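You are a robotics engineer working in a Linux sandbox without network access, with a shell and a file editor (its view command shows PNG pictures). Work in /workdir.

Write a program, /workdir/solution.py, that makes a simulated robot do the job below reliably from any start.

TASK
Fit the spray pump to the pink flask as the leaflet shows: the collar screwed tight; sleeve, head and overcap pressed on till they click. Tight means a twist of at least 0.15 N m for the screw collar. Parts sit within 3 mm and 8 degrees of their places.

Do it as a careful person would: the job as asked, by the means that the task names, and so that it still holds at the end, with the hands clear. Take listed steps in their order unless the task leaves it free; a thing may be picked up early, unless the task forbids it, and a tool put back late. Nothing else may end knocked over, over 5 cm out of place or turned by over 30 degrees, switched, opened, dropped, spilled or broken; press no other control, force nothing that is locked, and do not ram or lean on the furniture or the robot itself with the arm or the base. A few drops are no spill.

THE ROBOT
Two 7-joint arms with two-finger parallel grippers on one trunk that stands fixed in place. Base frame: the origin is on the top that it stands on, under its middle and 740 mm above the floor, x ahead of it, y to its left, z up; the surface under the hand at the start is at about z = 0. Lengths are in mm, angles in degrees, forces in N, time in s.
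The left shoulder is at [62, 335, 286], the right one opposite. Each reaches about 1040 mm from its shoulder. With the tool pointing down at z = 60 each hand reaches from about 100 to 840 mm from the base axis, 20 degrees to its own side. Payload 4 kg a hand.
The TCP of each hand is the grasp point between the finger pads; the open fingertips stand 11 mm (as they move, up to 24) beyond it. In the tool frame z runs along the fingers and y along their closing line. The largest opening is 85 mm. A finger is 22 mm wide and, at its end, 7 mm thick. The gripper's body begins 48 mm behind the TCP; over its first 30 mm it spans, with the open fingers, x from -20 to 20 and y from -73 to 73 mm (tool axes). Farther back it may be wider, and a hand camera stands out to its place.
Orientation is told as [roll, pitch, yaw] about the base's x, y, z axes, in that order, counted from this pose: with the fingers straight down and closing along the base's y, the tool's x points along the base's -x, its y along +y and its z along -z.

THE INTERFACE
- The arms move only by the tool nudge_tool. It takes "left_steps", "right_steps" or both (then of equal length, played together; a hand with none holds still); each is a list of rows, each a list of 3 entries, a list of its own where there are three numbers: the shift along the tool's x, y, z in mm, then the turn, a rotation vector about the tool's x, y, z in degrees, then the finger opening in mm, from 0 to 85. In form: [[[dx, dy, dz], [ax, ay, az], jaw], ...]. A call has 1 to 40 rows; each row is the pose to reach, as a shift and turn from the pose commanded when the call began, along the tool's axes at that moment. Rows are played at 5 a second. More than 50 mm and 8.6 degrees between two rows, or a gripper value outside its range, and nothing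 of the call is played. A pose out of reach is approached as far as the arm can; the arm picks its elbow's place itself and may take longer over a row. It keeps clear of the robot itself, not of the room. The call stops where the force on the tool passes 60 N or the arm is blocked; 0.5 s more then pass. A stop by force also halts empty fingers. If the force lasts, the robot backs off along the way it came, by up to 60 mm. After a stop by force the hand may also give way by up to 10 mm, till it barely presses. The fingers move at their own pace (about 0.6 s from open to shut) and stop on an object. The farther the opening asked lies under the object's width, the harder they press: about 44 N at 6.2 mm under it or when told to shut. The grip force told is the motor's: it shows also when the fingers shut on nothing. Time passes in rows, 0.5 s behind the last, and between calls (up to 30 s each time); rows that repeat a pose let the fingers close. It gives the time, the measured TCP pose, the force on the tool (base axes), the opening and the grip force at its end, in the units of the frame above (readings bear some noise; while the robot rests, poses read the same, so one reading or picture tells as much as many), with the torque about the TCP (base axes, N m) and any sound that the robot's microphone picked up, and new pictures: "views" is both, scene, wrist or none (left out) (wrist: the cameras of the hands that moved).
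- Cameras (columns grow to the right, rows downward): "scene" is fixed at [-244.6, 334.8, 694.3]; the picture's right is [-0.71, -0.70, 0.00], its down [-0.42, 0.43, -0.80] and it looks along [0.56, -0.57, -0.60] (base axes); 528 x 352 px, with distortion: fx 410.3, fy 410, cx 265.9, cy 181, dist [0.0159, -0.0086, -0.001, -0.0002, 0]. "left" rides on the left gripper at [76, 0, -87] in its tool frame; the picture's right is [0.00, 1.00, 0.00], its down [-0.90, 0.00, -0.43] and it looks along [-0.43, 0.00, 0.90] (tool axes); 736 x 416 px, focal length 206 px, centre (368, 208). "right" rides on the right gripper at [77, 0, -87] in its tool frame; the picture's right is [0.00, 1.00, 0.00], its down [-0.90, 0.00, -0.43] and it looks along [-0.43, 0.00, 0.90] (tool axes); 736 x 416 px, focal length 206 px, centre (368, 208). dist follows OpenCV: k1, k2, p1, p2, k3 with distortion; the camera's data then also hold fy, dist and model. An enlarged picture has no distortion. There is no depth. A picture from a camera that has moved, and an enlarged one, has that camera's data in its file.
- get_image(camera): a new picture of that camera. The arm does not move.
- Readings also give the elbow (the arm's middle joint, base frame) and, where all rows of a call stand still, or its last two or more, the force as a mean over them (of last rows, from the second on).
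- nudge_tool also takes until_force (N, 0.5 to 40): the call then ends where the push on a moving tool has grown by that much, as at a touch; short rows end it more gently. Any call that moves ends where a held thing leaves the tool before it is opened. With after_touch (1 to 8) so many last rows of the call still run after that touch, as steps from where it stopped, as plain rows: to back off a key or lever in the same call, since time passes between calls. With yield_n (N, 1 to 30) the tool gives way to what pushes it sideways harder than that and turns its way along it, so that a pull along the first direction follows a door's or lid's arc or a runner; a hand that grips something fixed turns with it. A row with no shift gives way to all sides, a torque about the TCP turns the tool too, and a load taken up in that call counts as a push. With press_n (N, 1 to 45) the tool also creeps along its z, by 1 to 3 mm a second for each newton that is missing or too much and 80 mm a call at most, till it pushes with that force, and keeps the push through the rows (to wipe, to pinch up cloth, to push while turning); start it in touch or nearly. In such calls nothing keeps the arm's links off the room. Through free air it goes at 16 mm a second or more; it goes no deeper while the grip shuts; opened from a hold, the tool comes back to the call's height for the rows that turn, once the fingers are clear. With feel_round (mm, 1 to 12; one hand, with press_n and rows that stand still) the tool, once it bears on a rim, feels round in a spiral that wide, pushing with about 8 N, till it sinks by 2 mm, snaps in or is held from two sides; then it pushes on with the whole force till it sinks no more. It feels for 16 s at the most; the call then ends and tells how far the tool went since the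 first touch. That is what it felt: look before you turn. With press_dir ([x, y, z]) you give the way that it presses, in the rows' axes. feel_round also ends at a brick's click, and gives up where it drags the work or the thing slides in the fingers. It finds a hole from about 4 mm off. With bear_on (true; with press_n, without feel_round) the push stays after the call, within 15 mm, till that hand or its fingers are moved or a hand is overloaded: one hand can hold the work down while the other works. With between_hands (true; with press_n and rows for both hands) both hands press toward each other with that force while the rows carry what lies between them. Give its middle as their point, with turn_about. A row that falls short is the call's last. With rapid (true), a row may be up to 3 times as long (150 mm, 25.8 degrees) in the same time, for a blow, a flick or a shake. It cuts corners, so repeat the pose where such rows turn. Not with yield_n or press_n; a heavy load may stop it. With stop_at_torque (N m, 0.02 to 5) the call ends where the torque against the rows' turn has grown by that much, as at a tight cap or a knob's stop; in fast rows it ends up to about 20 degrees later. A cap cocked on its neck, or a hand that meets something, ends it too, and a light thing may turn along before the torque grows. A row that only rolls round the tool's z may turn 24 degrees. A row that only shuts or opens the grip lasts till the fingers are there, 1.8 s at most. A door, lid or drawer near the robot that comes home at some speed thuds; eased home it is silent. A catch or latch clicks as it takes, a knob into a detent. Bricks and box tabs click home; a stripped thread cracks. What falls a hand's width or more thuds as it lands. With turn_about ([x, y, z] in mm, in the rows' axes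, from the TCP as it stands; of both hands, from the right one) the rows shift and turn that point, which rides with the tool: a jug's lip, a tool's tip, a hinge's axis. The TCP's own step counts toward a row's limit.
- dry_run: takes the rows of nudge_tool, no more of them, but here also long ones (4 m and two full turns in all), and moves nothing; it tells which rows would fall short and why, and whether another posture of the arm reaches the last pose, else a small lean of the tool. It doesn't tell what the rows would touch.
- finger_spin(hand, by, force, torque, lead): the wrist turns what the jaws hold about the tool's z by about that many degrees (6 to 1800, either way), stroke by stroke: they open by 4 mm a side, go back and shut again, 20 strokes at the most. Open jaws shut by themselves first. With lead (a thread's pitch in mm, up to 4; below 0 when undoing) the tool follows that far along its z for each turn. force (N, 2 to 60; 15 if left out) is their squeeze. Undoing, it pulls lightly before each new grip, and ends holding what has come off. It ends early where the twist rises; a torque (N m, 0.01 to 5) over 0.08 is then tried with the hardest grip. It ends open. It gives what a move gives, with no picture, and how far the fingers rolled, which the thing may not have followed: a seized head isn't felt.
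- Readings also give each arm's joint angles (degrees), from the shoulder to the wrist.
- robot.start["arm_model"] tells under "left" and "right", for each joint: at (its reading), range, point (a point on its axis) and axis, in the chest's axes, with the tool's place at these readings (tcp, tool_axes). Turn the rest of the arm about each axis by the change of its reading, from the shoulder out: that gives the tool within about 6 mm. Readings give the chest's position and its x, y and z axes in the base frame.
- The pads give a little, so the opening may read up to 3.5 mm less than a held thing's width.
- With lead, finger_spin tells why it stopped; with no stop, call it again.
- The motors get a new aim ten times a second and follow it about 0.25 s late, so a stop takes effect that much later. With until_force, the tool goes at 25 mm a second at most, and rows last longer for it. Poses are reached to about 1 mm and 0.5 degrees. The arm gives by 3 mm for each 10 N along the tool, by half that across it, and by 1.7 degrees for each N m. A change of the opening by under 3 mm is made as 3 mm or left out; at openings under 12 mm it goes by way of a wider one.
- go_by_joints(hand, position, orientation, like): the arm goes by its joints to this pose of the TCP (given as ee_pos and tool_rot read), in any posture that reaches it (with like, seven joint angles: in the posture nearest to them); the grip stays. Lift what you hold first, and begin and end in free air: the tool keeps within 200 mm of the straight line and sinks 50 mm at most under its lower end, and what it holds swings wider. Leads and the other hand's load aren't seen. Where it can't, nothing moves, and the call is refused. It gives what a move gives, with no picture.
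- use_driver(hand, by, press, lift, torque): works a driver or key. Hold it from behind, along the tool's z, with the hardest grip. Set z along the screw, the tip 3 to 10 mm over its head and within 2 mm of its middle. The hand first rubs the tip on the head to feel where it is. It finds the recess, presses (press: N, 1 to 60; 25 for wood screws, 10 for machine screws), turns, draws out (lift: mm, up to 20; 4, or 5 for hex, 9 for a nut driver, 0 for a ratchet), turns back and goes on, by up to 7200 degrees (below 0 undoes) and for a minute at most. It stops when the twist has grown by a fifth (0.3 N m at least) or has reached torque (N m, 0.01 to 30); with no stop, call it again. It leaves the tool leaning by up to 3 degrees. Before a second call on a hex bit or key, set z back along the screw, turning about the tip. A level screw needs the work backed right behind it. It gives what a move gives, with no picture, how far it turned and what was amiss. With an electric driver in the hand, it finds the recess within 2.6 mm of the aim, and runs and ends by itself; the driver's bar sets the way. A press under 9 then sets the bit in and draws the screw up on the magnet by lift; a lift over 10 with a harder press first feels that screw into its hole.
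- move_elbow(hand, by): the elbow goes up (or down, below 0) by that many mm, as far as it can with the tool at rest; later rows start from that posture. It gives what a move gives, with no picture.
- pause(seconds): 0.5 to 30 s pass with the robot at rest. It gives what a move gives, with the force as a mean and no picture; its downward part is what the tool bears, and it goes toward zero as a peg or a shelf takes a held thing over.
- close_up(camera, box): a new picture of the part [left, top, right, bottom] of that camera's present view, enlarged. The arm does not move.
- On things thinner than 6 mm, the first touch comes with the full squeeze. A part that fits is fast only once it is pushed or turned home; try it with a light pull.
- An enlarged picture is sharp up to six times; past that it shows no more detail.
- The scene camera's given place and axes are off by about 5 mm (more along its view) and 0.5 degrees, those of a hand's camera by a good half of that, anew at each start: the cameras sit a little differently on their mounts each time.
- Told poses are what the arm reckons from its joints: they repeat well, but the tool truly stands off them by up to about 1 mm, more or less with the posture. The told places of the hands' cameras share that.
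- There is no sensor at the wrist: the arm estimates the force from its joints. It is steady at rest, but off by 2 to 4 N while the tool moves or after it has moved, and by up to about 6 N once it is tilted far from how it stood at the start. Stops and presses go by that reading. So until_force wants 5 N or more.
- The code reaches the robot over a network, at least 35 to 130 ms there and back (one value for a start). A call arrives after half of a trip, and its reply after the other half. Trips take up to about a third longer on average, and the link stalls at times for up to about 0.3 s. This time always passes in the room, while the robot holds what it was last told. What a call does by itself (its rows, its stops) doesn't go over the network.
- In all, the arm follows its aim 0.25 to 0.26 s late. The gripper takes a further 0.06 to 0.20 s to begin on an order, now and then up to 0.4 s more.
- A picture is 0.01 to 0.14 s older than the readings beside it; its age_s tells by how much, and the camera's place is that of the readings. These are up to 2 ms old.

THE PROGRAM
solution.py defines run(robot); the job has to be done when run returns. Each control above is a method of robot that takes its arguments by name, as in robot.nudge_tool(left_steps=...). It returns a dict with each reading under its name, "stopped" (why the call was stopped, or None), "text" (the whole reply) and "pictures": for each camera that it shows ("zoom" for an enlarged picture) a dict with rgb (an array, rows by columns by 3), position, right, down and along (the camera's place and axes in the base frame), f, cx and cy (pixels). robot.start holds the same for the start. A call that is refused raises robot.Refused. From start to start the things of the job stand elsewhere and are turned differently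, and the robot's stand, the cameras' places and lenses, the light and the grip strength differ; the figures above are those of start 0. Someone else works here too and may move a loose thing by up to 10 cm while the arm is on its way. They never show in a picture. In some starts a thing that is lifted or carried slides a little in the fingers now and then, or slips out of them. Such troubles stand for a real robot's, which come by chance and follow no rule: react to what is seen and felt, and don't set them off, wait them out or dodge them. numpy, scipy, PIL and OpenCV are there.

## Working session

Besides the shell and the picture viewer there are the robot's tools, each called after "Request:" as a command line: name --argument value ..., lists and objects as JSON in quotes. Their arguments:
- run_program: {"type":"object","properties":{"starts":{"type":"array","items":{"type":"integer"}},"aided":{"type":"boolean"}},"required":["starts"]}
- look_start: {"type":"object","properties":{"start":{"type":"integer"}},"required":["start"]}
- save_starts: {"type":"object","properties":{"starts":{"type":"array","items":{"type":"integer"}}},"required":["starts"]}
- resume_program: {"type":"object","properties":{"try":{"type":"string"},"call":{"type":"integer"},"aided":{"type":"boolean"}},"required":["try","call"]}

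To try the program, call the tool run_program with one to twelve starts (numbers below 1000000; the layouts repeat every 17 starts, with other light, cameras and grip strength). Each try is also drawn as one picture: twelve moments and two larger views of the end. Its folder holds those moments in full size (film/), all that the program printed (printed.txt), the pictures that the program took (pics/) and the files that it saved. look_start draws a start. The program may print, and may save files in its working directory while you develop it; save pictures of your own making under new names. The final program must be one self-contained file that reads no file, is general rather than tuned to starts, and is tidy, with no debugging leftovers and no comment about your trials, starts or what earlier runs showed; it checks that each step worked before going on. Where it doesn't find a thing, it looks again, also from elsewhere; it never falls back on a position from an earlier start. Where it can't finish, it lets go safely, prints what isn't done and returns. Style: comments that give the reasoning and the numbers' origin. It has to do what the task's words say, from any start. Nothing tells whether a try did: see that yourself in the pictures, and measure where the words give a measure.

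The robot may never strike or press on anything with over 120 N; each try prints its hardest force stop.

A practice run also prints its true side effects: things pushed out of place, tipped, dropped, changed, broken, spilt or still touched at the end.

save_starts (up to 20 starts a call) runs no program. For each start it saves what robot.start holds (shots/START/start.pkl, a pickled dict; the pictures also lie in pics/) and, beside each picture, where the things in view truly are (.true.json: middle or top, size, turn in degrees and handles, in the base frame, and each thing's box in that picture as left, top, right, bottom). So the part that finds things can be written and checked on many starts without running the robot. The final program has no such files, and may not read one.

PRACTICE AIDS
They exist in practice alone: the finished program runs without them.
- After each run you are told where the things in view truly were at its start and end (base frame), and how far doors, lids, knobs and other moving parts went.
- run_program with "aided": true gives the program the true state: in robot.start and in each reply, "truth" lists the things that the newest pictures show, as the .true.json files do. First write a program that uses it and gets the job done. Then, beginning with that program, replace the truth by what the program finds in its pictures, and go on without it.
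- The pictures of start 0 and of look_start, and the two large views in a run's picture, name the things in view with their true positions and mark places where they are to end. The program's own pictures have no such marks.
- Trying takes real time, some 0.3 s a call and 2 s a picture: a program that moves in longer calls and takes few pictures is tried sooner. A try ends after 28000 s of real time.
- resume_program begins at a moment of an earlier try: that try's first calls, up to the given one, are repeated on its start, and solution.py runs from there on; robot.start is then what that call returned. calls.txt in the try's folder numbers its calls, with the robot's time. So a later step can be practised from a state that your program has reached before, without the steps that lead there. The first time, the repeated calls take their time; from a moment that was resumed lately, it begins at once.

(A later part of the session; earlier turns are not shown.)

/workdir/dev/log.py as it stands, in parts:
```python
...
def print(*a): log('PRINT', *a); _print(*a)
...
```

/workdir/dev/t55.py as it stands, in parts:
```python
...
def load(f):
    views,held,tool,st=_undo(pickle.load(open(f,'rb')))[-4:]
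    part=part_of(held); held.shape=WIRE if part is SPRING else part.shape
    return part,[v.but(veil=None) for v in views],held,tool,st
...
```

```bash
cd /workdir; cat src/00_head.py src/20_things.py src/55_scout.py; cat dev/log.py dev/drop.py
```

```text
"""Fit the spray pump to the pink flask, in the order of the leaflet."""

import copy
import heapq
import itertools
from collections import namedtuple
from contextlib import suppress

import cv2
import numpy as np
from scipy.ndimage import map_coordinates
from scipy.optimize import least_squares, minimize
from scipy.spatial.transform import Rotation


class Trouble(Exception):
    """A step did not come out as planned."""


class Missing(Exception):
    """A thing can't be found, so that trying again is no use."""


# ---------------------------------------------------------------------------
# The things of the job, as measured in enlarged pictures
# ---------------------------------------------------------------------------

class Part:
    """A part of the pump. Heights on the part count from its foot.

    entry:   its foot's height over the flask's rim where the close fit begins
    let_go:  that height where it is let go
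    seat:    that height when it is home
    bands:   from and to which height the pads can take it, the best first
    free:    how much of its foot the fingers must leave free, to put it on
    """

    def __init__(self, name, colour, profile, entry, let_go, seat, bands, free):
        self.name, self.colour, self.shape = name, colour, Shape(profile)
        self.entry, self.let_go, self.seat, self.bands, self.free = entry, let_go, seat, bands, free


SEAL = Part("seal", "red",
            [(6.6, 0, 1), (7.3, 0.8, 0), (7.3, 8, 0), (11, 8, 0.3), (11, 10, 0.4),
             (6.3, 10, 0.3), (5.3, 9, 0.7), (5.3, 0, 1)],
            entry=0, let_go=-3.5, seat=-8, bands=[(8, 10), (0.8, 8)], free=4.5)
BODY = Part("pump body", "white",
            [(0, 0, 0), (1.1, 0, 0), (1.8, 2, 0), (1.8, 60, 0), (2.8, 60, 0), (5, 65, 0), (5, 90, 0),
             (10.6, 90, 0.5), (10.6, 92, 0.5), (4.8, 92, 0.7), (3.7, 90.6, 0.6), (3.7, 66, 0), (0, 66, 0)],
            entry=-58, let_go=-84, seat=-88, bands=[(90, 92), (65, 90)], free=66)
SPRING = Part("spring", "grey", [(0, 0, 0), (3.1, 0, 0), (3.1, 18, 0), (0, 18, 0)],
              entry=4, let_go=-3.5, seat=-22, bands=[(0, 18)], free=9)
PISTON = Part("piston", "blue",
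              [(0, 0, 0), (2.6, 0, 0), (3.45, 1, 0), (3.45, 6, 0.3), (2, 8, 0), (2, 27, 0),
               (1.2, 28, 0.2), (0, 28, 0)],
              entry=4, let_go=-3.6, seat=-4, bands=[(8, 27)], free=14)
COLLAR = Part("collar", "black",
              [(12, 0, 0.5), (13.65, 0, 0.5), (13.65, 20, 0.5), (7, 20, 0.4), (7, 25, 0.7),
               (2.65, 25, 0.8), (2.65, 17, 0.5), (12, 17, 0)],
              entry=7, let_go=-6, seat=-13, bands=[(0, 20)], free=4)
SLEEVE = Part("sleeve", "gold",
              [(14.2, 0, 0.7), (15.85, 0, 0.7), (15.85, 21.7, 0.2), (15.1, 22.5, 0.6),
               (7.85, 22.5, 0.9), (7.85, 20.5, 0.7), (14.2, 20.5, 0)],
              entry=7, let_go=-11, seat=-13, bands=[(0, 21.7)], free=5)
HEAD = Part("head", "white",
            [(3.3, 0, 1), (6.5, 0, 0.5), (6.5, 13, 0.5), (5.5, 14, 0.5), (0, 14, 0),
             (0, 8, 0), (2.3, 8, 0), (2.3, 1, 0)],
            entry=24, let_go=15, seat=16.7, bands=[(0, 13)], free=2)
OVERCAP = Part("overcap", "crimson",
               [(16.5, 0, 0.7), (18.6, 0, 0.7), (18.6, 39.5, 0.5), (17.1, 41, 0.5), (0, 41, 0),
                (0, 39, 0), (16.5, 39, 0)],
               entry=10, let_go=-2, seat=-4, bands=[(0, 39.5)], free=5)
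# Against the table the spring is found as a solid; against the fingers only its wire tells it.
WIRE = Coil(3.05, 18, 2.17, 0.65)
PARTS = (SEAL, BODY, SPRING, PISTON, COLLAR, SLEEVE, HEAD, OVERCAP)

# The flask's neck, with the rim at height 0, and the rim's height over the table.
NECK = Shape([(7.5, -15, 0), (11.2, -15, 0), (11.2, -0.6, 0), (10.6, 0, 0.4), (8.1, 0, 0.3), (7.5, -0.6, 1)])
RIM = 108.0


class Fixture:
    """A larger thing, as boxes that stand on the table with their length along x.

    faces:   the boxes that it is known by, with their colours
    rest:    further boxes that the hands have to keep off
    floors:  how high the floors of its sockets lie
    """

    def __init__(self, name, faces, rest=(), floors=()):
        self.name, self.faces, self.floors = name, faces, floors
        self.boxes = [box for box, _ in faces] + list(rest)

    def stood(self, x, y, yaw):
        return [box.moved(np.array([x, y, 0.0]), turn(UP, yaw)) for box in self.boxes]


# The flask in its stand, which is bolted down by a tab at each end.
FLASK = Fixture("flask", [(Box((-25, -18, 36), (25, 18, 93)), "pink"), (Box((-45, -36, 0), (45, 36, 36)), "wood")],
                [Box((-67, -11, 0), (67, 11, 3)), Box((-61, -5, 0), (61, 5, 6))])
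PUMP_HOLDER = Fixture("pump holder", [(Box((-92, -28, 0), (92, 28, 20)), "wood"),
                                      (Box((-92, -28, 20), (-46, 28, 82)), "wood")], floors=(8, 16))
CLOSURE_HOLDER = Fixture("closure holder", [(Box((-100, -28, 0), (100, 28, 12)), "wood")],
                         [Box((-87, -14.5, 12), (87, 14.5, 17))])
HOLDERS = (PUMP_HOLDER, CLOSURE_HOLDER)
# An A3 board that leans back, toward +y, with bare table before it. It is placed by colour
# alone, so the hands keep off a wider board, as well as off its foot and its prop.
LEAN = (0, -96, 0), turn((1, 0, 0), 62)
LEAFLET = Fixture("leaflet", [(Box((-210, 0, -2), (210, 299, 0), *LEAN), "print"),
                              (Box((-210, -140, -1), (210, -100, 0)), "table")],
                  [Box((-250, 0, -8), (250, 310, 0), *LEAN), Box((-230, -96, 0), (230, 105, 6)),
                   Box((-230, 0, 0), (230, 105, 170))])
TABLE = Box((-2000, -2000, -100), (2000, 2000, 0))
# The flask stands amid a table of 1500 x 850, and a wall may stand at its far edge or its ends.
WALLS = Fixture("walls", [], [Box((-900, 420, 0), (900, 520, 1500)), Box((-845, -430, 0), (-745, 520, 1500)),
                              Box((745, -430, 0), (845, 520, 1500))])
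# The robot's post, its plate, and the feet of the arms.
TRUNK = [Box((-35, -35, 0), (35, 35, 1200)), Box((-70, -70, 0), (70, 70, 25)),
         Box((10, 280, 0), (110, 380, 200)), Box((10, -380, 0), (110, -280, 200))]


# ---------------------------------------------------------------------------
# Finding the things
# ---------------------------------------------------------------------------

class Scout(Bench):
    """Knows where the fixtures stand and where the loose parts were last seen."""

    def __init__(self, robot):
        super().__init__(robot)
        self.places, self.spots, self.loose = {}, {}, list(PARTS)
        self.rim, self.surveys = None, 0

    def stand(self, fixture, place):
        self.places[fixture] = place
        self.things[fixture] = [box for box in fixture.stood(*place) if box.most[2] > 1]

    def on_table(self, points):
        """Points given along and across the flask, +y toward the leaflet, in the base frame."""
        x, y, yaw = self.places[FLASK]
        return np.asarray(points, float) @ turn(UP, yaw).T + [x, y, 0]

    def explore(self):
        self.unfold()
        views = []
        # Wide pictures from high up, where nothing can be in the arms' way.
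        for x, y, height in ((480, 120, 420), (340, 200, 470), (580, 200, 400)):
            for arm in self.arms:
                views.append(arm.picture())
                if self.travel(arm, Pose(np.array([x, y * arm.outward, height], float),
                                         turn(UP, 180 - 90 * arm.outward) @ DOWN)):
                    views.append(arm.picture())
                self.rest(arm)
            flask, seen = place_fixture(FLASK, views, grid(450, 600, step=15) + [500, 0])
            leaflet, read = place_fixture(LEAFLET, views, grid(450, 600, step=40) + [500, 0], facing=flask)
            if seen > 0.25 and read > 0.4:
                break
        else:
            raise Trouble("the flask or the leaflet does not show")
        flask[2] += 180 * (abs(wrap(flask[2] - leaflet[2])) > 90)
        for fixture, place in ((FLASK, flask), (WALLS, flask), (LEAFLET, leaflet)):
            self.stand(fixture, place)
        self.rim = np.append(flask[:2], RIM)
        self.things[NECK] = [Piece(NECK, self.rim)]
        for arm in self.arms:
            self.calibrate(arm)
        self.survey(views)

    def calibrate(self, arm):
        """Pictures of the neck from several rolls, heights and sides tell the camera's
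        place on the hand apart from the neck's place on the table."""
        self.rest(self.other(arm))
        outward, views, neck = azimuth(self.rim - arm.shoulder), [], self.rim + grid(8, 8, 0, step=8)
        for shift in (0, 25):
            for roll, height in ((-135, 60), (-45, 100), (45, 60), (135 - 2 * shift, 100)):
                pose = Pose(self.rim + (height + shift) * UP, turn(UP, outward + 180 + roll + shift) @ DOWN)
                if self.travel(arm, pose):
                    views.append(self.view(arm, neck, 18, [NECK]))
            for distance, elevation in ((220, 45), (320, 65)):
                views = self.looks(arm, 1, neck, 18, views, distance=distance, elevations=(elevation, 55),
                                   without=[NECK])
            found = calibrate(views, self.rim)
            if found:
                arm.camera_error, self.rim = found
                self.things[NECK] = [Piece(NECK, self.rim)]
                self.stand(FLASK, np.append(self.rim[:2], self.places[FLASK][2]))
                return
        raise Trouble("the flask's neck does not show")

    def survey(self, wide=()):
        """Pictures the table tile by tile, to place the holders and to spot the loose parts.
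        Each survey looks from other places, and every third takes in the table's ends."""
        shift = (0, 70, -70)[self.surveys % 3]
        columns = np.arange(-330, 331, 220) if self.surveys % 3 < 2 else np.arange(-550, 551, 220)
        rows = (-90, 90) if self.surveys % 3 < 2 else (-230, -60, 110)
        self.surveys += 1
        tiles = []
        for i, x in enumerate(columns):
            for y in rows[::(-1) ** i]:
                tile = self.on_table(grid(110, 90, 0, step=45) + [x + shift / 2, y, 0])
                arm = self.nearer(tile.mean(0))
                view = self.look(arm, tile, 8, 400, (90, 75, 60, 45) if shift == 0 else (75, 90, 60, 45))
                if view:
                    tiles.append(view.but(solids=arm.solids() + self.other(arm).solids()))
        self.stand(FLASK, refine_fixture(FLASK, tiles, self.places[FLASK], off=3))
        area, taken = self.on_table(grid(420, 170, 0, step=12))[:, :2], list(self.things[FLASK])
        for holder in HOLDERS:
            place, seen = place_fixture(holder, tiles + list(wide), area, taken)
            if seen > 0.35:
                self.stand(holder, refine_fixture(holder, tiles, place))
            taken += self.things.get(holder, [])
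        glass, stand, *tabs = self.things[FLASK]
        covers = self.solids([FLASK, WALLS, *HOLDERS, *PARTS]) + [glass, *tabs]
        wood = [stand] + [box for holder in HOLDERS for box in self.things.get(holder, [])]
        table = Box((-740, -415, -1), (740, 415, 200), self.on_table([0, 0, 0]), turn(UP, self.places[FLASK][2]))
        self.spots = sightings([tile.behind(covers) for tile in tiles], self.loose, wood, table)
        for part, spots in self.spots.items():
            # How it lies is not known yet, so the hands keep off all that it may take up.
            reach = max(part.shape.radius, min(part.shape.high / 2, 14)) + 5
            self.things[part] = [Box(spot - [reach, reach, 30], spot + reach) for spot in spots[:1]]

    def levels(self, point, radius):
        """The heights on which a part may rest near a point."""
        levels = {0}
        for fixture in (FLASK, *HOLDERS):
            for box in self.things.get(fixture, []):
                if box.distance(np.append(point[:2], box.centre[2])) < radius and box.most[2] < point[2] + 25:
                    levels |= {round(box.most[2]), *fixture.floors}
        return sorted(levels)

    def examine(self, part, point):
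        """How the part lies near a point, or None if it isn't there."""
        arm, shape = self.nearer(point), part.shape
        levels, perched = self.levels(point, shape.radius), np.linalg.norm(point - self.rim) < 45
        points = point + grid(5, 5, 3, step=3)
        # Of the pump body in its socket only the top shows, but it may lie flat, too.
        margin = Piece(shape, point).size / 2 + 10 if point[2] < 60 else 30
        if perched:
            # On the neck it may have caught at any height, or rest on the flask's shoulder.
            levels = levels[-1:] + list(RIM + np.arange(part.seat, part.entry + 13, 4))
            margin += 10
        views = self.looks(arm, 2, points, margin, without=[part])
        best, flipped = recognise(part, views, point, levels)
        if best.support > 0.3 and (best.support < 0.5 or part is not SPRING and best.score < flipped.score + 8):
            # Only a look at one of its ends tells which end that is.
            sideways = [point + sign * 200 * unit(np.cross(best.piece.axis, UP) + 0.8 * UP) for sign in (1, -1)]
            view = self.look(arm, points, margin, elevations=(40, 55), without=[part],
                             unlike=[view.eye for view in views] + sideways)
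            views += [view] if view else []
            best, flipped = recognise(part, views, point, levels)
        # The spring has no sharp outline, and the stand's grey tabs look much like it.
        if (best.support < (0.36 if part is SPRING else 0.45) or colour_share(part, views, best.piece) < 0.2
                or clearance(best.piece.centre[None], self.things[FLASK]) < 1.5):
            return None
        for holder in HOLDERS:
            if clearance(best.piece.rings(), self.things.get(holder, [])) < 20:
                self.stand(holder, refine_fixture(
                    holder, [view.but(solids=[best.piece]) for view in views], self.places[holder], off=2))
        # The level that it rests on is known better than the cameras tell its height.
        drops = np.array(levels) - best.piece.rings(24)[:, 2].min()
        drop = drops[np.argmin(np.abs(drops))]
        return best.piece.shifted(drop * UP * (abs(drop) < 3.5 and not perched))

    def locate(self, part):
        """Finds a loose part: where it was last seen, and else by surveying anew."""
        for attempt in range(5):
            if attempt:
                self.survey()
            for point in self.spots[part][:3 if attempt else 1]:
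                piece = self.examine(part, point)
                if piece:
                    self.things[part], self.spots[part] = [piece], [piece.at(part.shape.high / 2)]
                    return piece
        raise Missing(f"the {part.name} is nowhere to be seen")


# ---- DEV ONLY -------------------------------------------------------------
import os, pickle, time, json, traceback
np.set_printoptions(precision=2, suppress=True, legacy='1.21')
TRUTH = {}; NOW = [0.0, 0]
TN = dict(zip(PARTS, ['neck seal','pump body','pump spring','pump piston','screw collar','collar sleeve','spray head','spray overcap']))
_print = print
def log(*a):
    with open('log.txt', 'a') as f: _print(f'{NOW[0]:5.0f} [{NOW[1]}]', *a, file=f)
def print(*a): log('PRINT', *a); _print(*a)
class Spy:
    STD = ('time', 'left_', 'right_', 'chest', 'head pan', 'left joints', 'right joints')
    def __init__(s, robot):
        s.r, s.start, s.Refused = robot, robot.start, robot.Refused
        s.note(robot.start)
    def note(s, r):
        for t in r.get('truth') or []:
            o = TRUTH.get(t['name'])
            if t['name'] in ('spray head', 'pump piston', 'square spray flask') and o and (o['yaw'], o['centre'], o['tilt']) != (t['yaw'], t['centre'], t['tilt']) and t['centre'][2] < 150: log('      YAW', t['name'], t['yaw'], t['centre'], t['tilt'])
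            TRUTH[t['name']] = t
        if 'time' in r: NOW[0] = float(r['time'])
    def __getattr__(s, name):
        def call(**kw):
            NOW[1] += 1
            try: r = getattr(s.r, name)(**kw)
            except s.Refused as e: log('   ! REFUSED', name, str(e)[:200]); raise
            s.note(r)
            x = ' | '.join(l for l in r['text'].split('\n') if l and not l.startswith(s.STD) and not l.startswith('stops so far'))
            if name not in ('close_up', 'get_image') and x and (name != 'dry_run' or 'short' in x): log('   !', name, x[:230])
            return r
        return call
def brief(x):
    if isinstance(x, (Part, Fixture)): return x.name
    if isinstance(x, Arm): return x.side
    if isinstance(x, Piece): return f'<{x.foot} ax{x.axis}>'
    if isinstance(x, Pose): return f'({x.origin} t{x.tilt:.1f} y{azimuth(x.axes[:,0]):.0f})'
    if isinstance(x, Grasp): return f'G({x.arm.side} held{brief(x.hold.held)} spin{x.spin} open{x.opening:.0f})'
    if isinstance(x, Answer): return f'A({x.score:.0f} {x.support:.2f} {brief(x.piece)})'
    if isinstance(x, View): return 'V'
    if isinstance(x, (float, np.floating)): return f'{x:.2f}'
    if isinstance(x, np.ndarray): return str(x) if x.size <= 6 else '..'
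    if isinstance(x, (list, tuple)): return '[' + ' '.join(brief(y) for y in x) + ']' if len(x) <= 3 else f'[{len(x)}]'
    if isinstance(x, dict): return '{}'
    return str(x)
def truth(a):
    for x in a:
        if isinstance(x, Piece): x = next((p for p in PARTS if p.shape is x.shape), None)
        if isinstance(x, Part) and TN[x] in TRUTH: t = TRUTH[TN[x]]; return f"  T{t['centre']} tilt{t['tilt']} z{t['foot_top_z']}" + (f" yaw{t.get('yaw')}" if x is HEAD else '')
    return ''
def _strip(x):
    if isinstance(x, View): return x.but(cache={})
    if isinstance(x, list): return [_strip(y) for y in x]
    return x.name if isinstance(x, Part) else x
class _P(pickle.Pickler):
    def reducer_override(s, o):
        if isinstance(o, (View, Box, Piece, Shape)): return dict, ({'_cls': type(o).__name__, **o.__dict__},)
        return NotImplemented
def keep(tag, a):
    os.makedirs('k', exist_ok=True); _P(open(f'k/{NOW[1]:04d}_{tag}.pkl', 'wb')).dump([_strip(x) for x in a])
def traced(f, name, method, save=False, extra=None, args=True):
    def g(*a, **k):
        b = a[1:] if method else a
        if save: keep(name + ''.join('_' + x.name.split()[-1] for x in b[:1] if isinstance(x, Part)), b)
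        t0 = time.process_time()
        try: r = f(*a, **k)
        except Exception as e: log(name, *map(brief, b), 'RAISED', repr(e)[:150] + truth(b)); raise
        try: log(name, *(map(brief, b) if args else ()), '->', brief(r), extra(*a) if extra else '', truth(b), f'cpu{time.process_time()-t0:.0f}' if time.process_time() - t0 > 3 else '')
        except Exception as e: log(name, 'LOGFAIL', repr(e))
        return r
    return g
def _forces(s, *a): return ' '.join(f'F{x.force}' for x in s.arms if x.pose.gap_to(x.home)[0] > 10)
for n, e in dict(unfold=None, calibrate=lambda s, a: f'{a.camera_error} rim{s.rim}', survey=lambda s, *a: ' '.join(f'{k.name}{v}' for k, v in s.places.items()) + '\n        ' + ' '.join(f'{k.name}{v[0].round() if v else None}' for k, v in s.spots.items()),
                 examine=None, sharpen=None, take=lambda s, p, g: f'w{g.arm.opening} {brief(g.arm.pose)}', carry=None, set_down=None, withdraw=None, rehome=None, align=lambda s, a, *r: f'now{brief(a.pose)} held{brief(a.held)}', slipped=None,
                 insert=lambda s, a, *r: f'at{a.pose.origin} F{a.force}', inspect=None, reach_down=None, press=None, screw=None, label_side=None, nozzle=None, install=None).items():
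    setattr(Fitter, n, traced(getattr(Fitter, n), n, True, extra=e))
for n, sv in dict(recognise=False, fit_in_hand=True, nozzle_in=True).items(): globals()[n] = traced(globals()[n], n, False, sv, args=False)
_cs = colour_share
def colour_share(part, views, piece):
    r = _cs(part, views, piece); keep('seen_' + part.name.split()[-1], [part, views, piece]); log(f'   colour {r:.2f} support {support([for_fitting(part, v, piece.centre) for v in views], piece)[0]:.2f}'); return r
_pick = Fitter.pick
def pick(s, part, piece, goals, lying, free):
    r = _pick(s, part, piece, goals, lying, free)
    if r is None: log('pick NONE', part.name, lying, free)
    return r
Fitter.pick = pick
_look = Fitter.look
def look(s, arm, points, *a, **k):
    r = _look(s, arm, points, *a, **k)
    if r is None: log('look NONE', arm.side, points.mean(0))
    return r
Fitter.look = look
_play = Arm.play
def play(s, poses, rest=2, **o):
    r = _play(s, poses, rest, **o)
    if (rest == 1 and not o) or (o and np.linalg.norm(s.force) > 6): log(f'      {s.pose.origin} F{s.force}')
    return r
Arm.play = play
_install = Fitter.install
def install(s, part):
    _install(s, part)
    if part is BODY and TRUTH: log('EMPTY', s.spring_is_in())
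Fitter.install = install
_sampled = sampled
_sii = Fitter.spring_is_in
def spring_is_in(s):
    global sampled
    got = []
    def sampled(*a): got.append(_sampled(*a)); return got[-1]
    r = _sii(s); sampled = _sampled
    if got: log('   bore', np.percentile(got[-2][0], [10, 30, 50, 70, 90]), np.median(got[-1][0]), (got[-2][0] < .3 * np.median(got[-1][0])).mean())
    return r
Fitter.spring_is_in = spring_is_in
_run = run
def run(robot):
    try: _run(Spy(robot))
    except Exception as e: log('CRASH', traceback.format_exc()); _print('CRASH', repr(e)[:100])
    log('END cpu', time.process_time())

# ---- DEV: lets go on the way now and then, to practise the recovery
DRNG = np.random.default_rng(); DROPPED = set(); CARRYING = [None]
_carry = Fitter.carry
def carry(s, arm, goals, rise):
    CARRYING[0] = s.part if s.part not in DROPPED and goals[0][0].foot[2] > 15 and np.linalg.norm((goals[0][0].foot - s.rim)[:2]) < 5 else None
    if CARRYING[0]: DROPPED.add(s.part)
    if DRNG.random() > .6: CARRYING[0] = None
    try: return _carry(s, arm, goals, rise)
    finally: CARRYING[0] = None
Fitter.carry = carry
_follow = Arm.follow
def follow(s, poses):
    if not (CARRYING[0] and s.held): return _follow(s, poses)
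    part, CARRYING[0] = CARRYING[0], None
    k = len(poses) if DRNG.random() < .2 else int(DRNG.integers(1, len(poses) + 1))
    poses = (poses + poses[-1:] * 6)[:k + 4 + 2 * (k == len(poses))]
    if len(poses) > 40: _follow(s, poses[:-30]); poses = poses[-30:]
    rows = s.rows(s.pose, poses)
    for r in rows[-4:]: r[2] = min(s.opening + 12, 85.)
    s.read(s.robot.nudge_tool(**{f"{s.side}_steps": rows}))
    s.play([s.pose]); log('DROP', part.name, brief(s.pose), s.opening)
    raise Trouble('DROPPED')
Arm.follow = follow
```

```bash
cd /workdir; grep -n -E "PRINT|DROP|60 N|force on|passed" runs/038_start7/log.txt | cut -c1-220; echo; grep -n -E "label_side|nozzle|YAW (spray head|square)|install" runs/038_start7/log.txt | cut -c1-200 | tail -40
```

```text
14:  177 [114] DROP seal ([593.4 -20.9 191.6] t0.4 y34) 18.1
15:  177 [114] carry right [36] 18.50 RAISED Trouble('DROPPED')
16:  177 [114] PRINT Trying again, as DROPPED.
33:  362 [196]    ! nudge_tool stopped in row 4 (left hand): the force on the tool changed by as much as was asked; the commanded pose now lies on the row's line, as far along as the tool got
98:  645 [384] DROP spring ([599.  -50.6 161.1] t0.1 y30) 2.0
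99:  645 [384] carry right [108] 22.50 RAISED Trouble('DROPPED')
100:  645 [384] PRINT Trying again, as DROPPED.
171:  940 [549] PRINT Trying again, as the fingers did not close on the piston.
188: 1000 [581]    ! nudge_tool stopped in row 3 (right hand): the force on the tool changed by as much as was asked; the commanded pose now lies on the row's line, as far along as the tool got
197: 1047 [606] PRINT Trying again, as the fingers did not close on the piston.
205: 1086 [629]    ! nudge_tool stopped in row 1 (left hand): the force on the tool passed its limit at 60 N (the readings are from after the stop); the commanded pose is now the measured one
207: 1086 [629] PRINT Trying again, as the fingers did not close on the piston.
216: 1133 [654] PRINT Trying again, as the fingers did not close on the piston.
226: 1177 [677]    ! nudge_tool stopped in row 2 (right hand): the force on the tool passed its limit at 60 N (the readings are from after the stop); the commanded pose is now the measured one
228: 1177 [677] PRINT Trying again, as the fingers did not close on the piston.
272: 1321 [766] DROP collar ([625.6 -29.5 218.1] t15.2 y30) 23.2
273: 1321 [766] carry right [36] 45.00 RAISED Trouble('DROPPED')
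274: 1321 [766] PRINT Trying again, as DROPPED.
328: 1683 [939] DROP sleeve ([600.2 -51.8 178.9] t0.4 y30) 27.6
329: 1683 [939] carry right [36] 50.00 RAISED Trouble('DROPPED')
330: 1683 [939] PRINT Trying again, as DROPPED.
346: 1894 [1024]    ! nudge_tool stopped in row 4 (right hand): the force on the tool changed by as much as was asked; the commanded pose now lies on the row's line, as far along as the tool got
383: 2073 [1130] DROP head ([599.4 -51.1 173.4] t0.0 y30) 9.7
384: 2073 [1130] carry right [108] 24.00 RAISED Trouble('DROPPED')
385: 2073 [1130] PRINT Trying again, as DROPPED.

265: 1275 [737] install piston -> None    T[599.0, -50.0, 118.0] tilt2 z[104.0, 132.0] cpu127
293: 1492 [861]       YAW square spray flask -180.0 [600.0, -49.0, 58.0] 0
297: 1493 [862]       YAW square spray flask 180.0 [600.0, -50.0, 58.0] 0
303: 1522 [880]       YAW square spray flask -180.0 [600.0, -49.0, 58.0] 1
305: 1524 [881]       YAW square spray flask 179.0 [600.0, -50.0, 58.0] 0
313: 1618 [903]       YAW square spray flask 179.0 [600.0, -49.0, 58.0] 1
315: 1619 [904]       YAW square spray flask -179.0 [600.0, -50.0, 58.0] 0
320: 1640 [912] install collar -> None    T[600.0, -50.0, 107.0] tilt0 z[95.0, 120.0] cpu49
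375: 2016 [1104] install sleeve -> None    T[600.0, -50.0, 106.0] tilt0 z[95.0, 117.0] cpu136
380: 2063 [1127]       YAW spray head -124.0 [525.0, -12.0, 44.0] 0
382: 2065 [1129]       YAW spray head 136.0 [599.0, -50.0, 138.0] 8
392: 2103 [1152]       YAW spray head 136.0 [599.0, -50.0, 138.0] 7
394: 2104 [1153]       YAW spray head 136.0 [599.0, -50.0, 137.0] 3
397: 2105 [1154]       YAW spray head 136.0 [600.0, -51.0, 137.0] 2
400: 2106 [1155]       YAW spray head 136.0 [600.0, -50.0, 137.0] 0
403: 2107 [1156]       YAW spray head 136.0 [601.0, -51.0, 136.0] 1
406: 2108 [1157]       YAW spray head 136.0 [599.0, -51.0, 135.0] 0
409: 2109 [1158]       YAW spray head 135.0 [600.0, -51.0, 134.0] 1
412: 2110 [1159]       YAW spray head 136.0 [600.0, -50.0, 133.0] 1
415: 2111 [1160]       YAW spray head 136.0 [600.0, -50.0, 132.0] 1
418: 2112 [1161]       YAW spray head 135.0 [599.0, -51.0, 129.0] 1
420: 2113 [1162]       YAW spray head 136.0 [599.0, -51.0, 127.0] 1
424: 2114 [1163]       YAW spray head 136.0 [599.0, -51.0, 128.0] 1
427: 2115 [1164]       YAW spray head 135.0 [601.0, -50.0, 131.0] 4
431: 2130 [1176] label_side -> 269.79   
432: 2133 [1179] nozzle_in -> [0.04 -145.80]    T[601.0, -50.0, 131.0] tilt4 z[123.0, 138.0] yaw135.0 
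433: 2137 [1182] nozzle_in -> [0.56 45.14]    T[601.0, -50.0, 131.0] tilt4 z[123.0, 138.0] yaw135.0 
434: 2137 [1182] nozzle <[601.36 -50.48 124.49] ax[0.05 0.01 1.  ]> 269.79 -> 45.14    T[601.0, -50.0, 131.0] tilt4 z[123.0, 138.0] yaw135.0 
438: 2147 [1190]       YAW spray head 134.0 [600.0, -50.0, 131.0] 3
440: 2149 [1191]       YAW spray head -1.0 [600.0, -50.0, 130.0] 3
441: 2149 [1191]       YAW square spray flask -179.0 [600.0, -50.0, 58.0] 1
443: 2155 [1192]       YAW spray head -1.0 [600.0, -51.0, 131.0] 4
444: 2155 [1192]       YAW square spray flask -179.0 [600.0, -50.0, 58.0] 0
447: 2168 [1202] nozzle_in -> [0.50 -90.67]    T[600.0, -51.0, 131.0] tilt4 z[123.0, 138.0] yaw-1.0 
448: 2168 [1202] nozzle <[600.88 -50.74 124.56] ax[-0.04 -0.06  1.  ]> 269.79 -> -90.67    T[600.0, -51.0, 131.0] tilt4 z[123.0, 138.0] yaw-1.0 
449: 2168 [1202] install head -> None    T[600.0, -51.0, 131.0] tilt4 z[123.0, 138.0] yaw-1.0 cpu16
474: 2278 [1277]       YAW square spray flask -180.0 [600.0, -50.0, 58.0] 0
477: 2280 [1278]       YAW spray head -1.0 [600.0, -51.0, 131.0] 3
480: 2280 [1279]       YAW spray head -2.0 [600.0, -51.0, 131.0] 3
484: 2289 [1285] install overcap -> None    T[600.0, -50.0, 124.0] tilt0 z[104.0, 145.0] cpu8
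```

```bash
cd /workdir; grep -l -E "label_side" runs/*/log.txt | while read f; do s=$(echo $f | sed -E 's/.*start([0-9]+).*/\1/'); echo "L$((s%17)) $f $(grep label_side $f | head -1 | sed -E 's/ +/ /g')"; done | sort -V | grep -E "^L(7|0|3) "; dev/L 038_start7 2115 2135; grep -E "^ *11(6[4-9]|7[0-9])" runs/038_start7/calls.txt | cut -c1-160; ls runs/038_start7; ls runs/038_start7/pics | tail -60 | head -40
```

```text
L0 runs/019_start0/log.txt  942 [628] label_side -> 179.80 
L0 runs/028_start34/log.txt  922 [589] label_side -> 179.61 
L0 runs/029_start51/log.txt  864 [576] label_side -> 180.27 
L0 runs/035_start68/log.txt  953 [633] label_side -> 179.69 
L3 runs/019_start3/log.txt  2318 [1351] label_side -> 180.15 
L3 runs/028_start37/log.txt  1158 [735] label_side -> 180.07 
L3 runs/029_start37/log.txt  888 [572] label_side -> 179.98 
L3 runs/037_start54/log.txt  1090 [711] label_side -> 179.96 
L3 runs/037_start71/log.txt  975 [617] label_side -> 179.96 
L7 runs/028_start41/log.txt  984 [690] label_side -> 89.95 
L7 runs/029_start58/log.txt  929 [615] label_side -> 90.26 
L7 runs/037_start41/log.txt  1042 [676] label_side -> 89.89 
L7 runs/038_start7/log.txt  2130 [1176] label_side -> 269.79 
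 2115 [1163] [599 -51 158.8] F[-0.5 2.8 12.1]
 2115 [1164] YAW pump piston 97.0 [601, -51, 118] 1
 2115 [1164] YAW spray head 135.0 [601, -50, 131] 4
 2117 [1164] press head <[600.01 -48.96 131.34] ax[0.01 -0.12 0.99]> -> None T[601, -50, 131] tilt4 z[123, 138] yaw135.0 
 2123 [1170] inspect head -> <[601.36 -50.48 124.49] ax[0.05 0.01 1 ]> T[601, -50, 131] tilt4 z[123, 138] yaw135.0 
 2130 [1176] label_side -> 269.79 
 2133 [1179] nozzle_in -> [0.04 -145.80] T[601, -50, 131] tilt4 z[123, 138] yaw135.0 
1164 2117.2 s nudge_tool
1165 2117.5 s dry_run
1166 2119.7 s nudge_tool
1167 2119.9 s close_up
1168 2120.2 s dry_run
1169 2123.2 s nudge_tool
1170 2123.4 s close_up
1171 2124.0 s dry_run
1172 2126.3 s nudge_tool
1173 2126.4 s close_up
1174 2126.7 s dry_run
1175 2129.7 s nudge_tool
1176 2129.9 s close_up
1177 2130.2 s dry_run
1178 2133.0 s nudge_tool
1179 2133.1 s close_up
calls.txt
film
film.png
k
log.txt
pics
printed.txt
solution.py
829_zoom.json
829_zoom.png
832_zoom.json
832_zoom.png
835_zoom.json
835_zoom.png
838_zoom.json
838_zoom.png
844_zoom.json
844_zoom.png
849_zoom.json
849_zoom.png
852_zoom.json
852_zoom.png
857_zoom.json
857_zoom.png
860_zoom.json
860_zoom.png
865_zoom.json
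865_zoom.png
868_zoom.json
868_zoom.png
873_zoom.json
873_zoom.png
876_zoom.json
876_zoom.png
879_zoom.json
879_zoom.png
883_zoom.json
883_zoom.png
901_zoom.json
901_zoom.png
904_zoom.json
904_zoom.png
907_zoom.json
907_zoom.png
917_zoom.json
917_zoom.png
924_zoom.json
924_zoom.png
```

```bash
cd /workdir; python3 -c "
from PIL import Image
a=[Image.open(f'runs/038_start7/pics/{n}_zoom.png') for n in (1173,1176)]
w=sum(x.width for x in a); m=Image.new('RGB',(w,a[0].height))
x0=0
for x in a: m.paste(x,(x0,0)); x0+=x.width
m.save('pics/m.png'); print(m.size)"; grep -n "def coloured" -A32 src/*.py | cut -d- -f3- | head -70; ls runs/038_start7/pics | grep -E "^11[67]"
```

```text
(1472, 416)
src/35_finding.py:37:def coloured(view, colour):
    if "tints" not in view.cache:
        view.cache["tints"] = tints(view.rgb) - view.table
    low, high = np.array(COLOURS[colour]).T
    return ((view.cache["tints"] > low) & (view.cache["tints"] < high)).all(2)


def disc(view, point, millimetres):
    size = 2 * max(int(round(millimetres * view.scale(point) / 2)), 1) + 1
    return cv2.getStructuringElement(cv2.MORPH_ELLIPSE, (size, size))


def sampled(view, image, points):
    """An image's values where the points fall, and which of them fall on it."""
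    pixels = view.project(points)
    inside = view.holds(pixels) & ((points - view.eye) @ view.axes[:, 2] > 1)
    values = np.zeros(len(points))
    values[inside] = map_coordinates(image.astype(np.float32, copy=False), pixels[inside].T[::-1], order=1)
    return values, inside


def evidence(view, colour):
    """Per pixel: 1 for the colour, -1 for bare table, and a little against for the rest."""
    if colour not in view.cache:
        if colour == "print":
            # Walls and floor are as white as the leaflet, but have no pink drawings.
            paper, ink = coloured(view, "white"), coloured(view, "pink")
            drawn = ink & (cv2.blur(paper.astype(np.float32), (25, 25)) > 0.3)
            near = cv2.distanceTransform((~drawn).astype(np.uint8), cv2.DIST_L2, 3) < 0.25 * view.focal
            mask = near & ~coloured(view, "table") & ~coloured(view, "wood")
        else:
            mask = coloured(view, colour)
        marks = np.where(mask, 1, np.where(coloured(view, "table"), -1, -0.2))
1165_zoom.json
1165_zoom.png
1168_zoom.json
1168_zoom.png
1173_zoom.json
1173_zoom.png
1176_zoom.json
1176_zoom.png
```

View /workdir/pics/m.png

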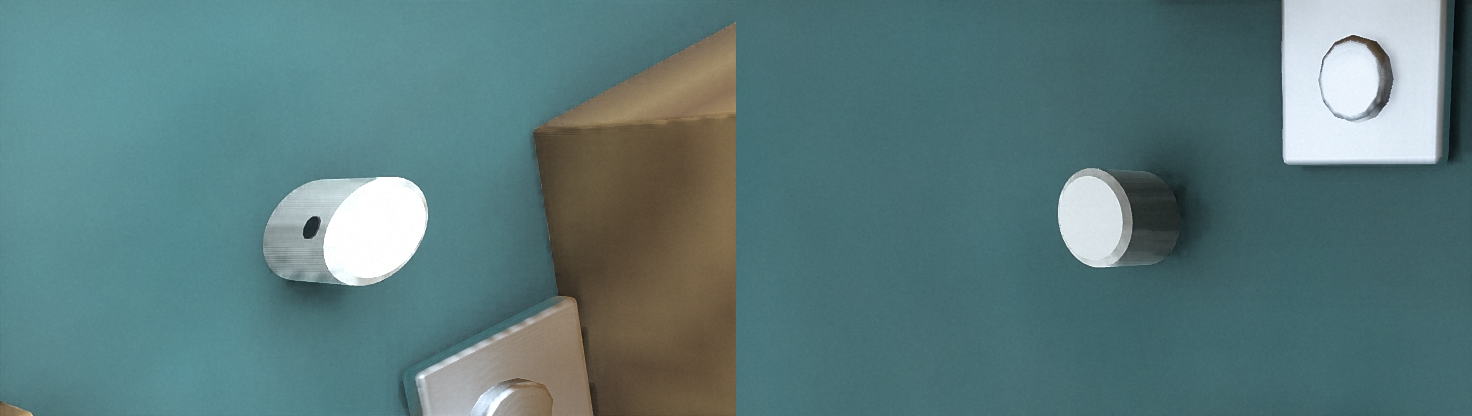

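```bash
cd /workdir; ls runs/038_start7/pics/*.json | sed -E 's/.*\///' | sort -n | tail -22 | while read f; do python3 -c "
import json,sys
d=json.load(open('runs/038_start7/pics/$f')); print('$f', {k:d[k] for k in d if k in('position','f','time')})"; done
```

```text
1232_zoom.json {'position': [522.0, 82.5, 261.9], 'f': 1219.8}
1235_zoom.json {'position': [522.9, -183.1, 262.7], 'f': 1221.3}
1238_zoom.json {'position': [476.9, -138.1, 208.6], 'f': 919.3}
1241_zoom.json {'position': [598.0, 111.0, 209.2], 'f': 678.3}
1244_zoom.json {'position': [601.9, -162.6, 243.3], 'f': 1221.3}
1247_zoom.json {'position': [714.5, -51.5, 243.7], 'f': 1219.8}
1251_zoom.json {'position': [601.6, 26.4, 279.4], 'f': 1221.3}
1261_zoom.json {'position': [521.8, -183.1, 262.3], 'f': 1221.3}
1264_zoom.json {'position': [521.8, 82.4, 262.1], 'f': 1219.8}
1267_zoom.json {'position': [599.9, -163.5, 243.9], 'f': 1221.3}
1270_zoom.json {'position': [384.6, -53.8, 184.0], 'f': 1005.8}
1273_zoom.json {'position': [185.8, -54.1, 183.5], 'f': 1015.2}
1279_zoom.json {'position': [334.7, -169.4, 181.1], 'f': 1124.9}
1297_zoom.json {'position': [426.6, -51.8, 246.5], 'f': 730.7}
1300_zoom.json {'position': [513.1, -200.8, 247.8], 'f': 737.0}
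1303_zoom.json {'position': [667.1, -88.2, 289.3], 'f': 770.2}
1311_zoom.json {'position': [665.5, -87.4, 254.1], 'f': 863.6}
1318_zoom.json {'position': [678.2, 84.1, 260.0], 'f': 657.6}
1321_zoom.json {'position': [469.5, -126.6, 259.8], 'f': 667.9}
1324_zoom.json {'position': [667.0, -86.7, 286.1], 'f': 1110.3}
1348_zoom.json {'position': [679.0, 84.6, 260.0], 'f': 662.7}
1351_zoom.json {'position': [468.5, -126.1, 259.3], 'f': 662.7}
```

```bash
cd /workdir; python3 -c "
from PIL import Image
a=[Image.open(f'runs/038_start7/pics/{n}_zoom.png') for n in (1238,1241)]
w=sum(x.width for x in a); m=Image.new('RGB',(w,a[0].height))
x0=0
for x in a: m.paste(x,(x0,0)); x0+=x.width
m.save('pics/m.png'); print(m.size)"; sed -n 1,36p src/35_finding.py
```

```text
(1472, 416)


# ---------------------------------------------------------------------------
# Telling things by colour and shape
# ---------------------------------------------------------------------------

# Ranges of log(red / green), log(blue / green) and log(brightness), each less
# that of the teal table. That takes out the light and the camera's colour cast.
COLOURS = {
    "table": ((-0.3, 0.16), (-0.12, 0.12), (-3, 3)),
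    "wood": ((0.47, 0.8), (-0.5, -0.2), (-3, 3)),
    "pink": ((0.58, 1.2), (0.02, 0.4), (-3, 3)),
    "crimson": ((0.75, 3), (0.08, 2), (-3, 3)),
    "red": ((0.85, 2), (-0.4, -0.04), (-3, 3)),
    "gold": ((-0.2, 1.1), (-3, -0.52), (-3, 3)),
    "blue": ((-0.5, 0.3), (0.2, 1), (-3, 3)),
    "white": ((0.2, 0.5), (-0.15, 0.13), (0.1, 3)),
    "black": ((0.2, 0.5), (-0.1, 0.13), (-3, 0.1)),
    "grey": ((0.16, 0.5), (-0.12, 0.13), (-3, 3)),
}
# The colourless ones, ranked by how easily they are mistaken.
PALE = {"black": 1, "white": 2, "grey": 3}


def tints(rgb):
    logs = np.log(cv2.GaussianBlur(rgb.astype(np.float32), (0, 0), 0.8) + 6)
    return np.dstack([logs[..., 0] - logs[..., 1], logs[..., 2] - logs[..., 1], logs.max(2)])


def table_tint(rgb):
    """The table's tint in a picture, or None if it shows too little of it."""
    tint = tints(rgb)
    teal = (tint[..., 0] < -0.18) & (np.abs(tint[..., 1]) < 0.2)
    return np.median(tint[teal], axis=0) if teal.mean() > 0.1 else None
```

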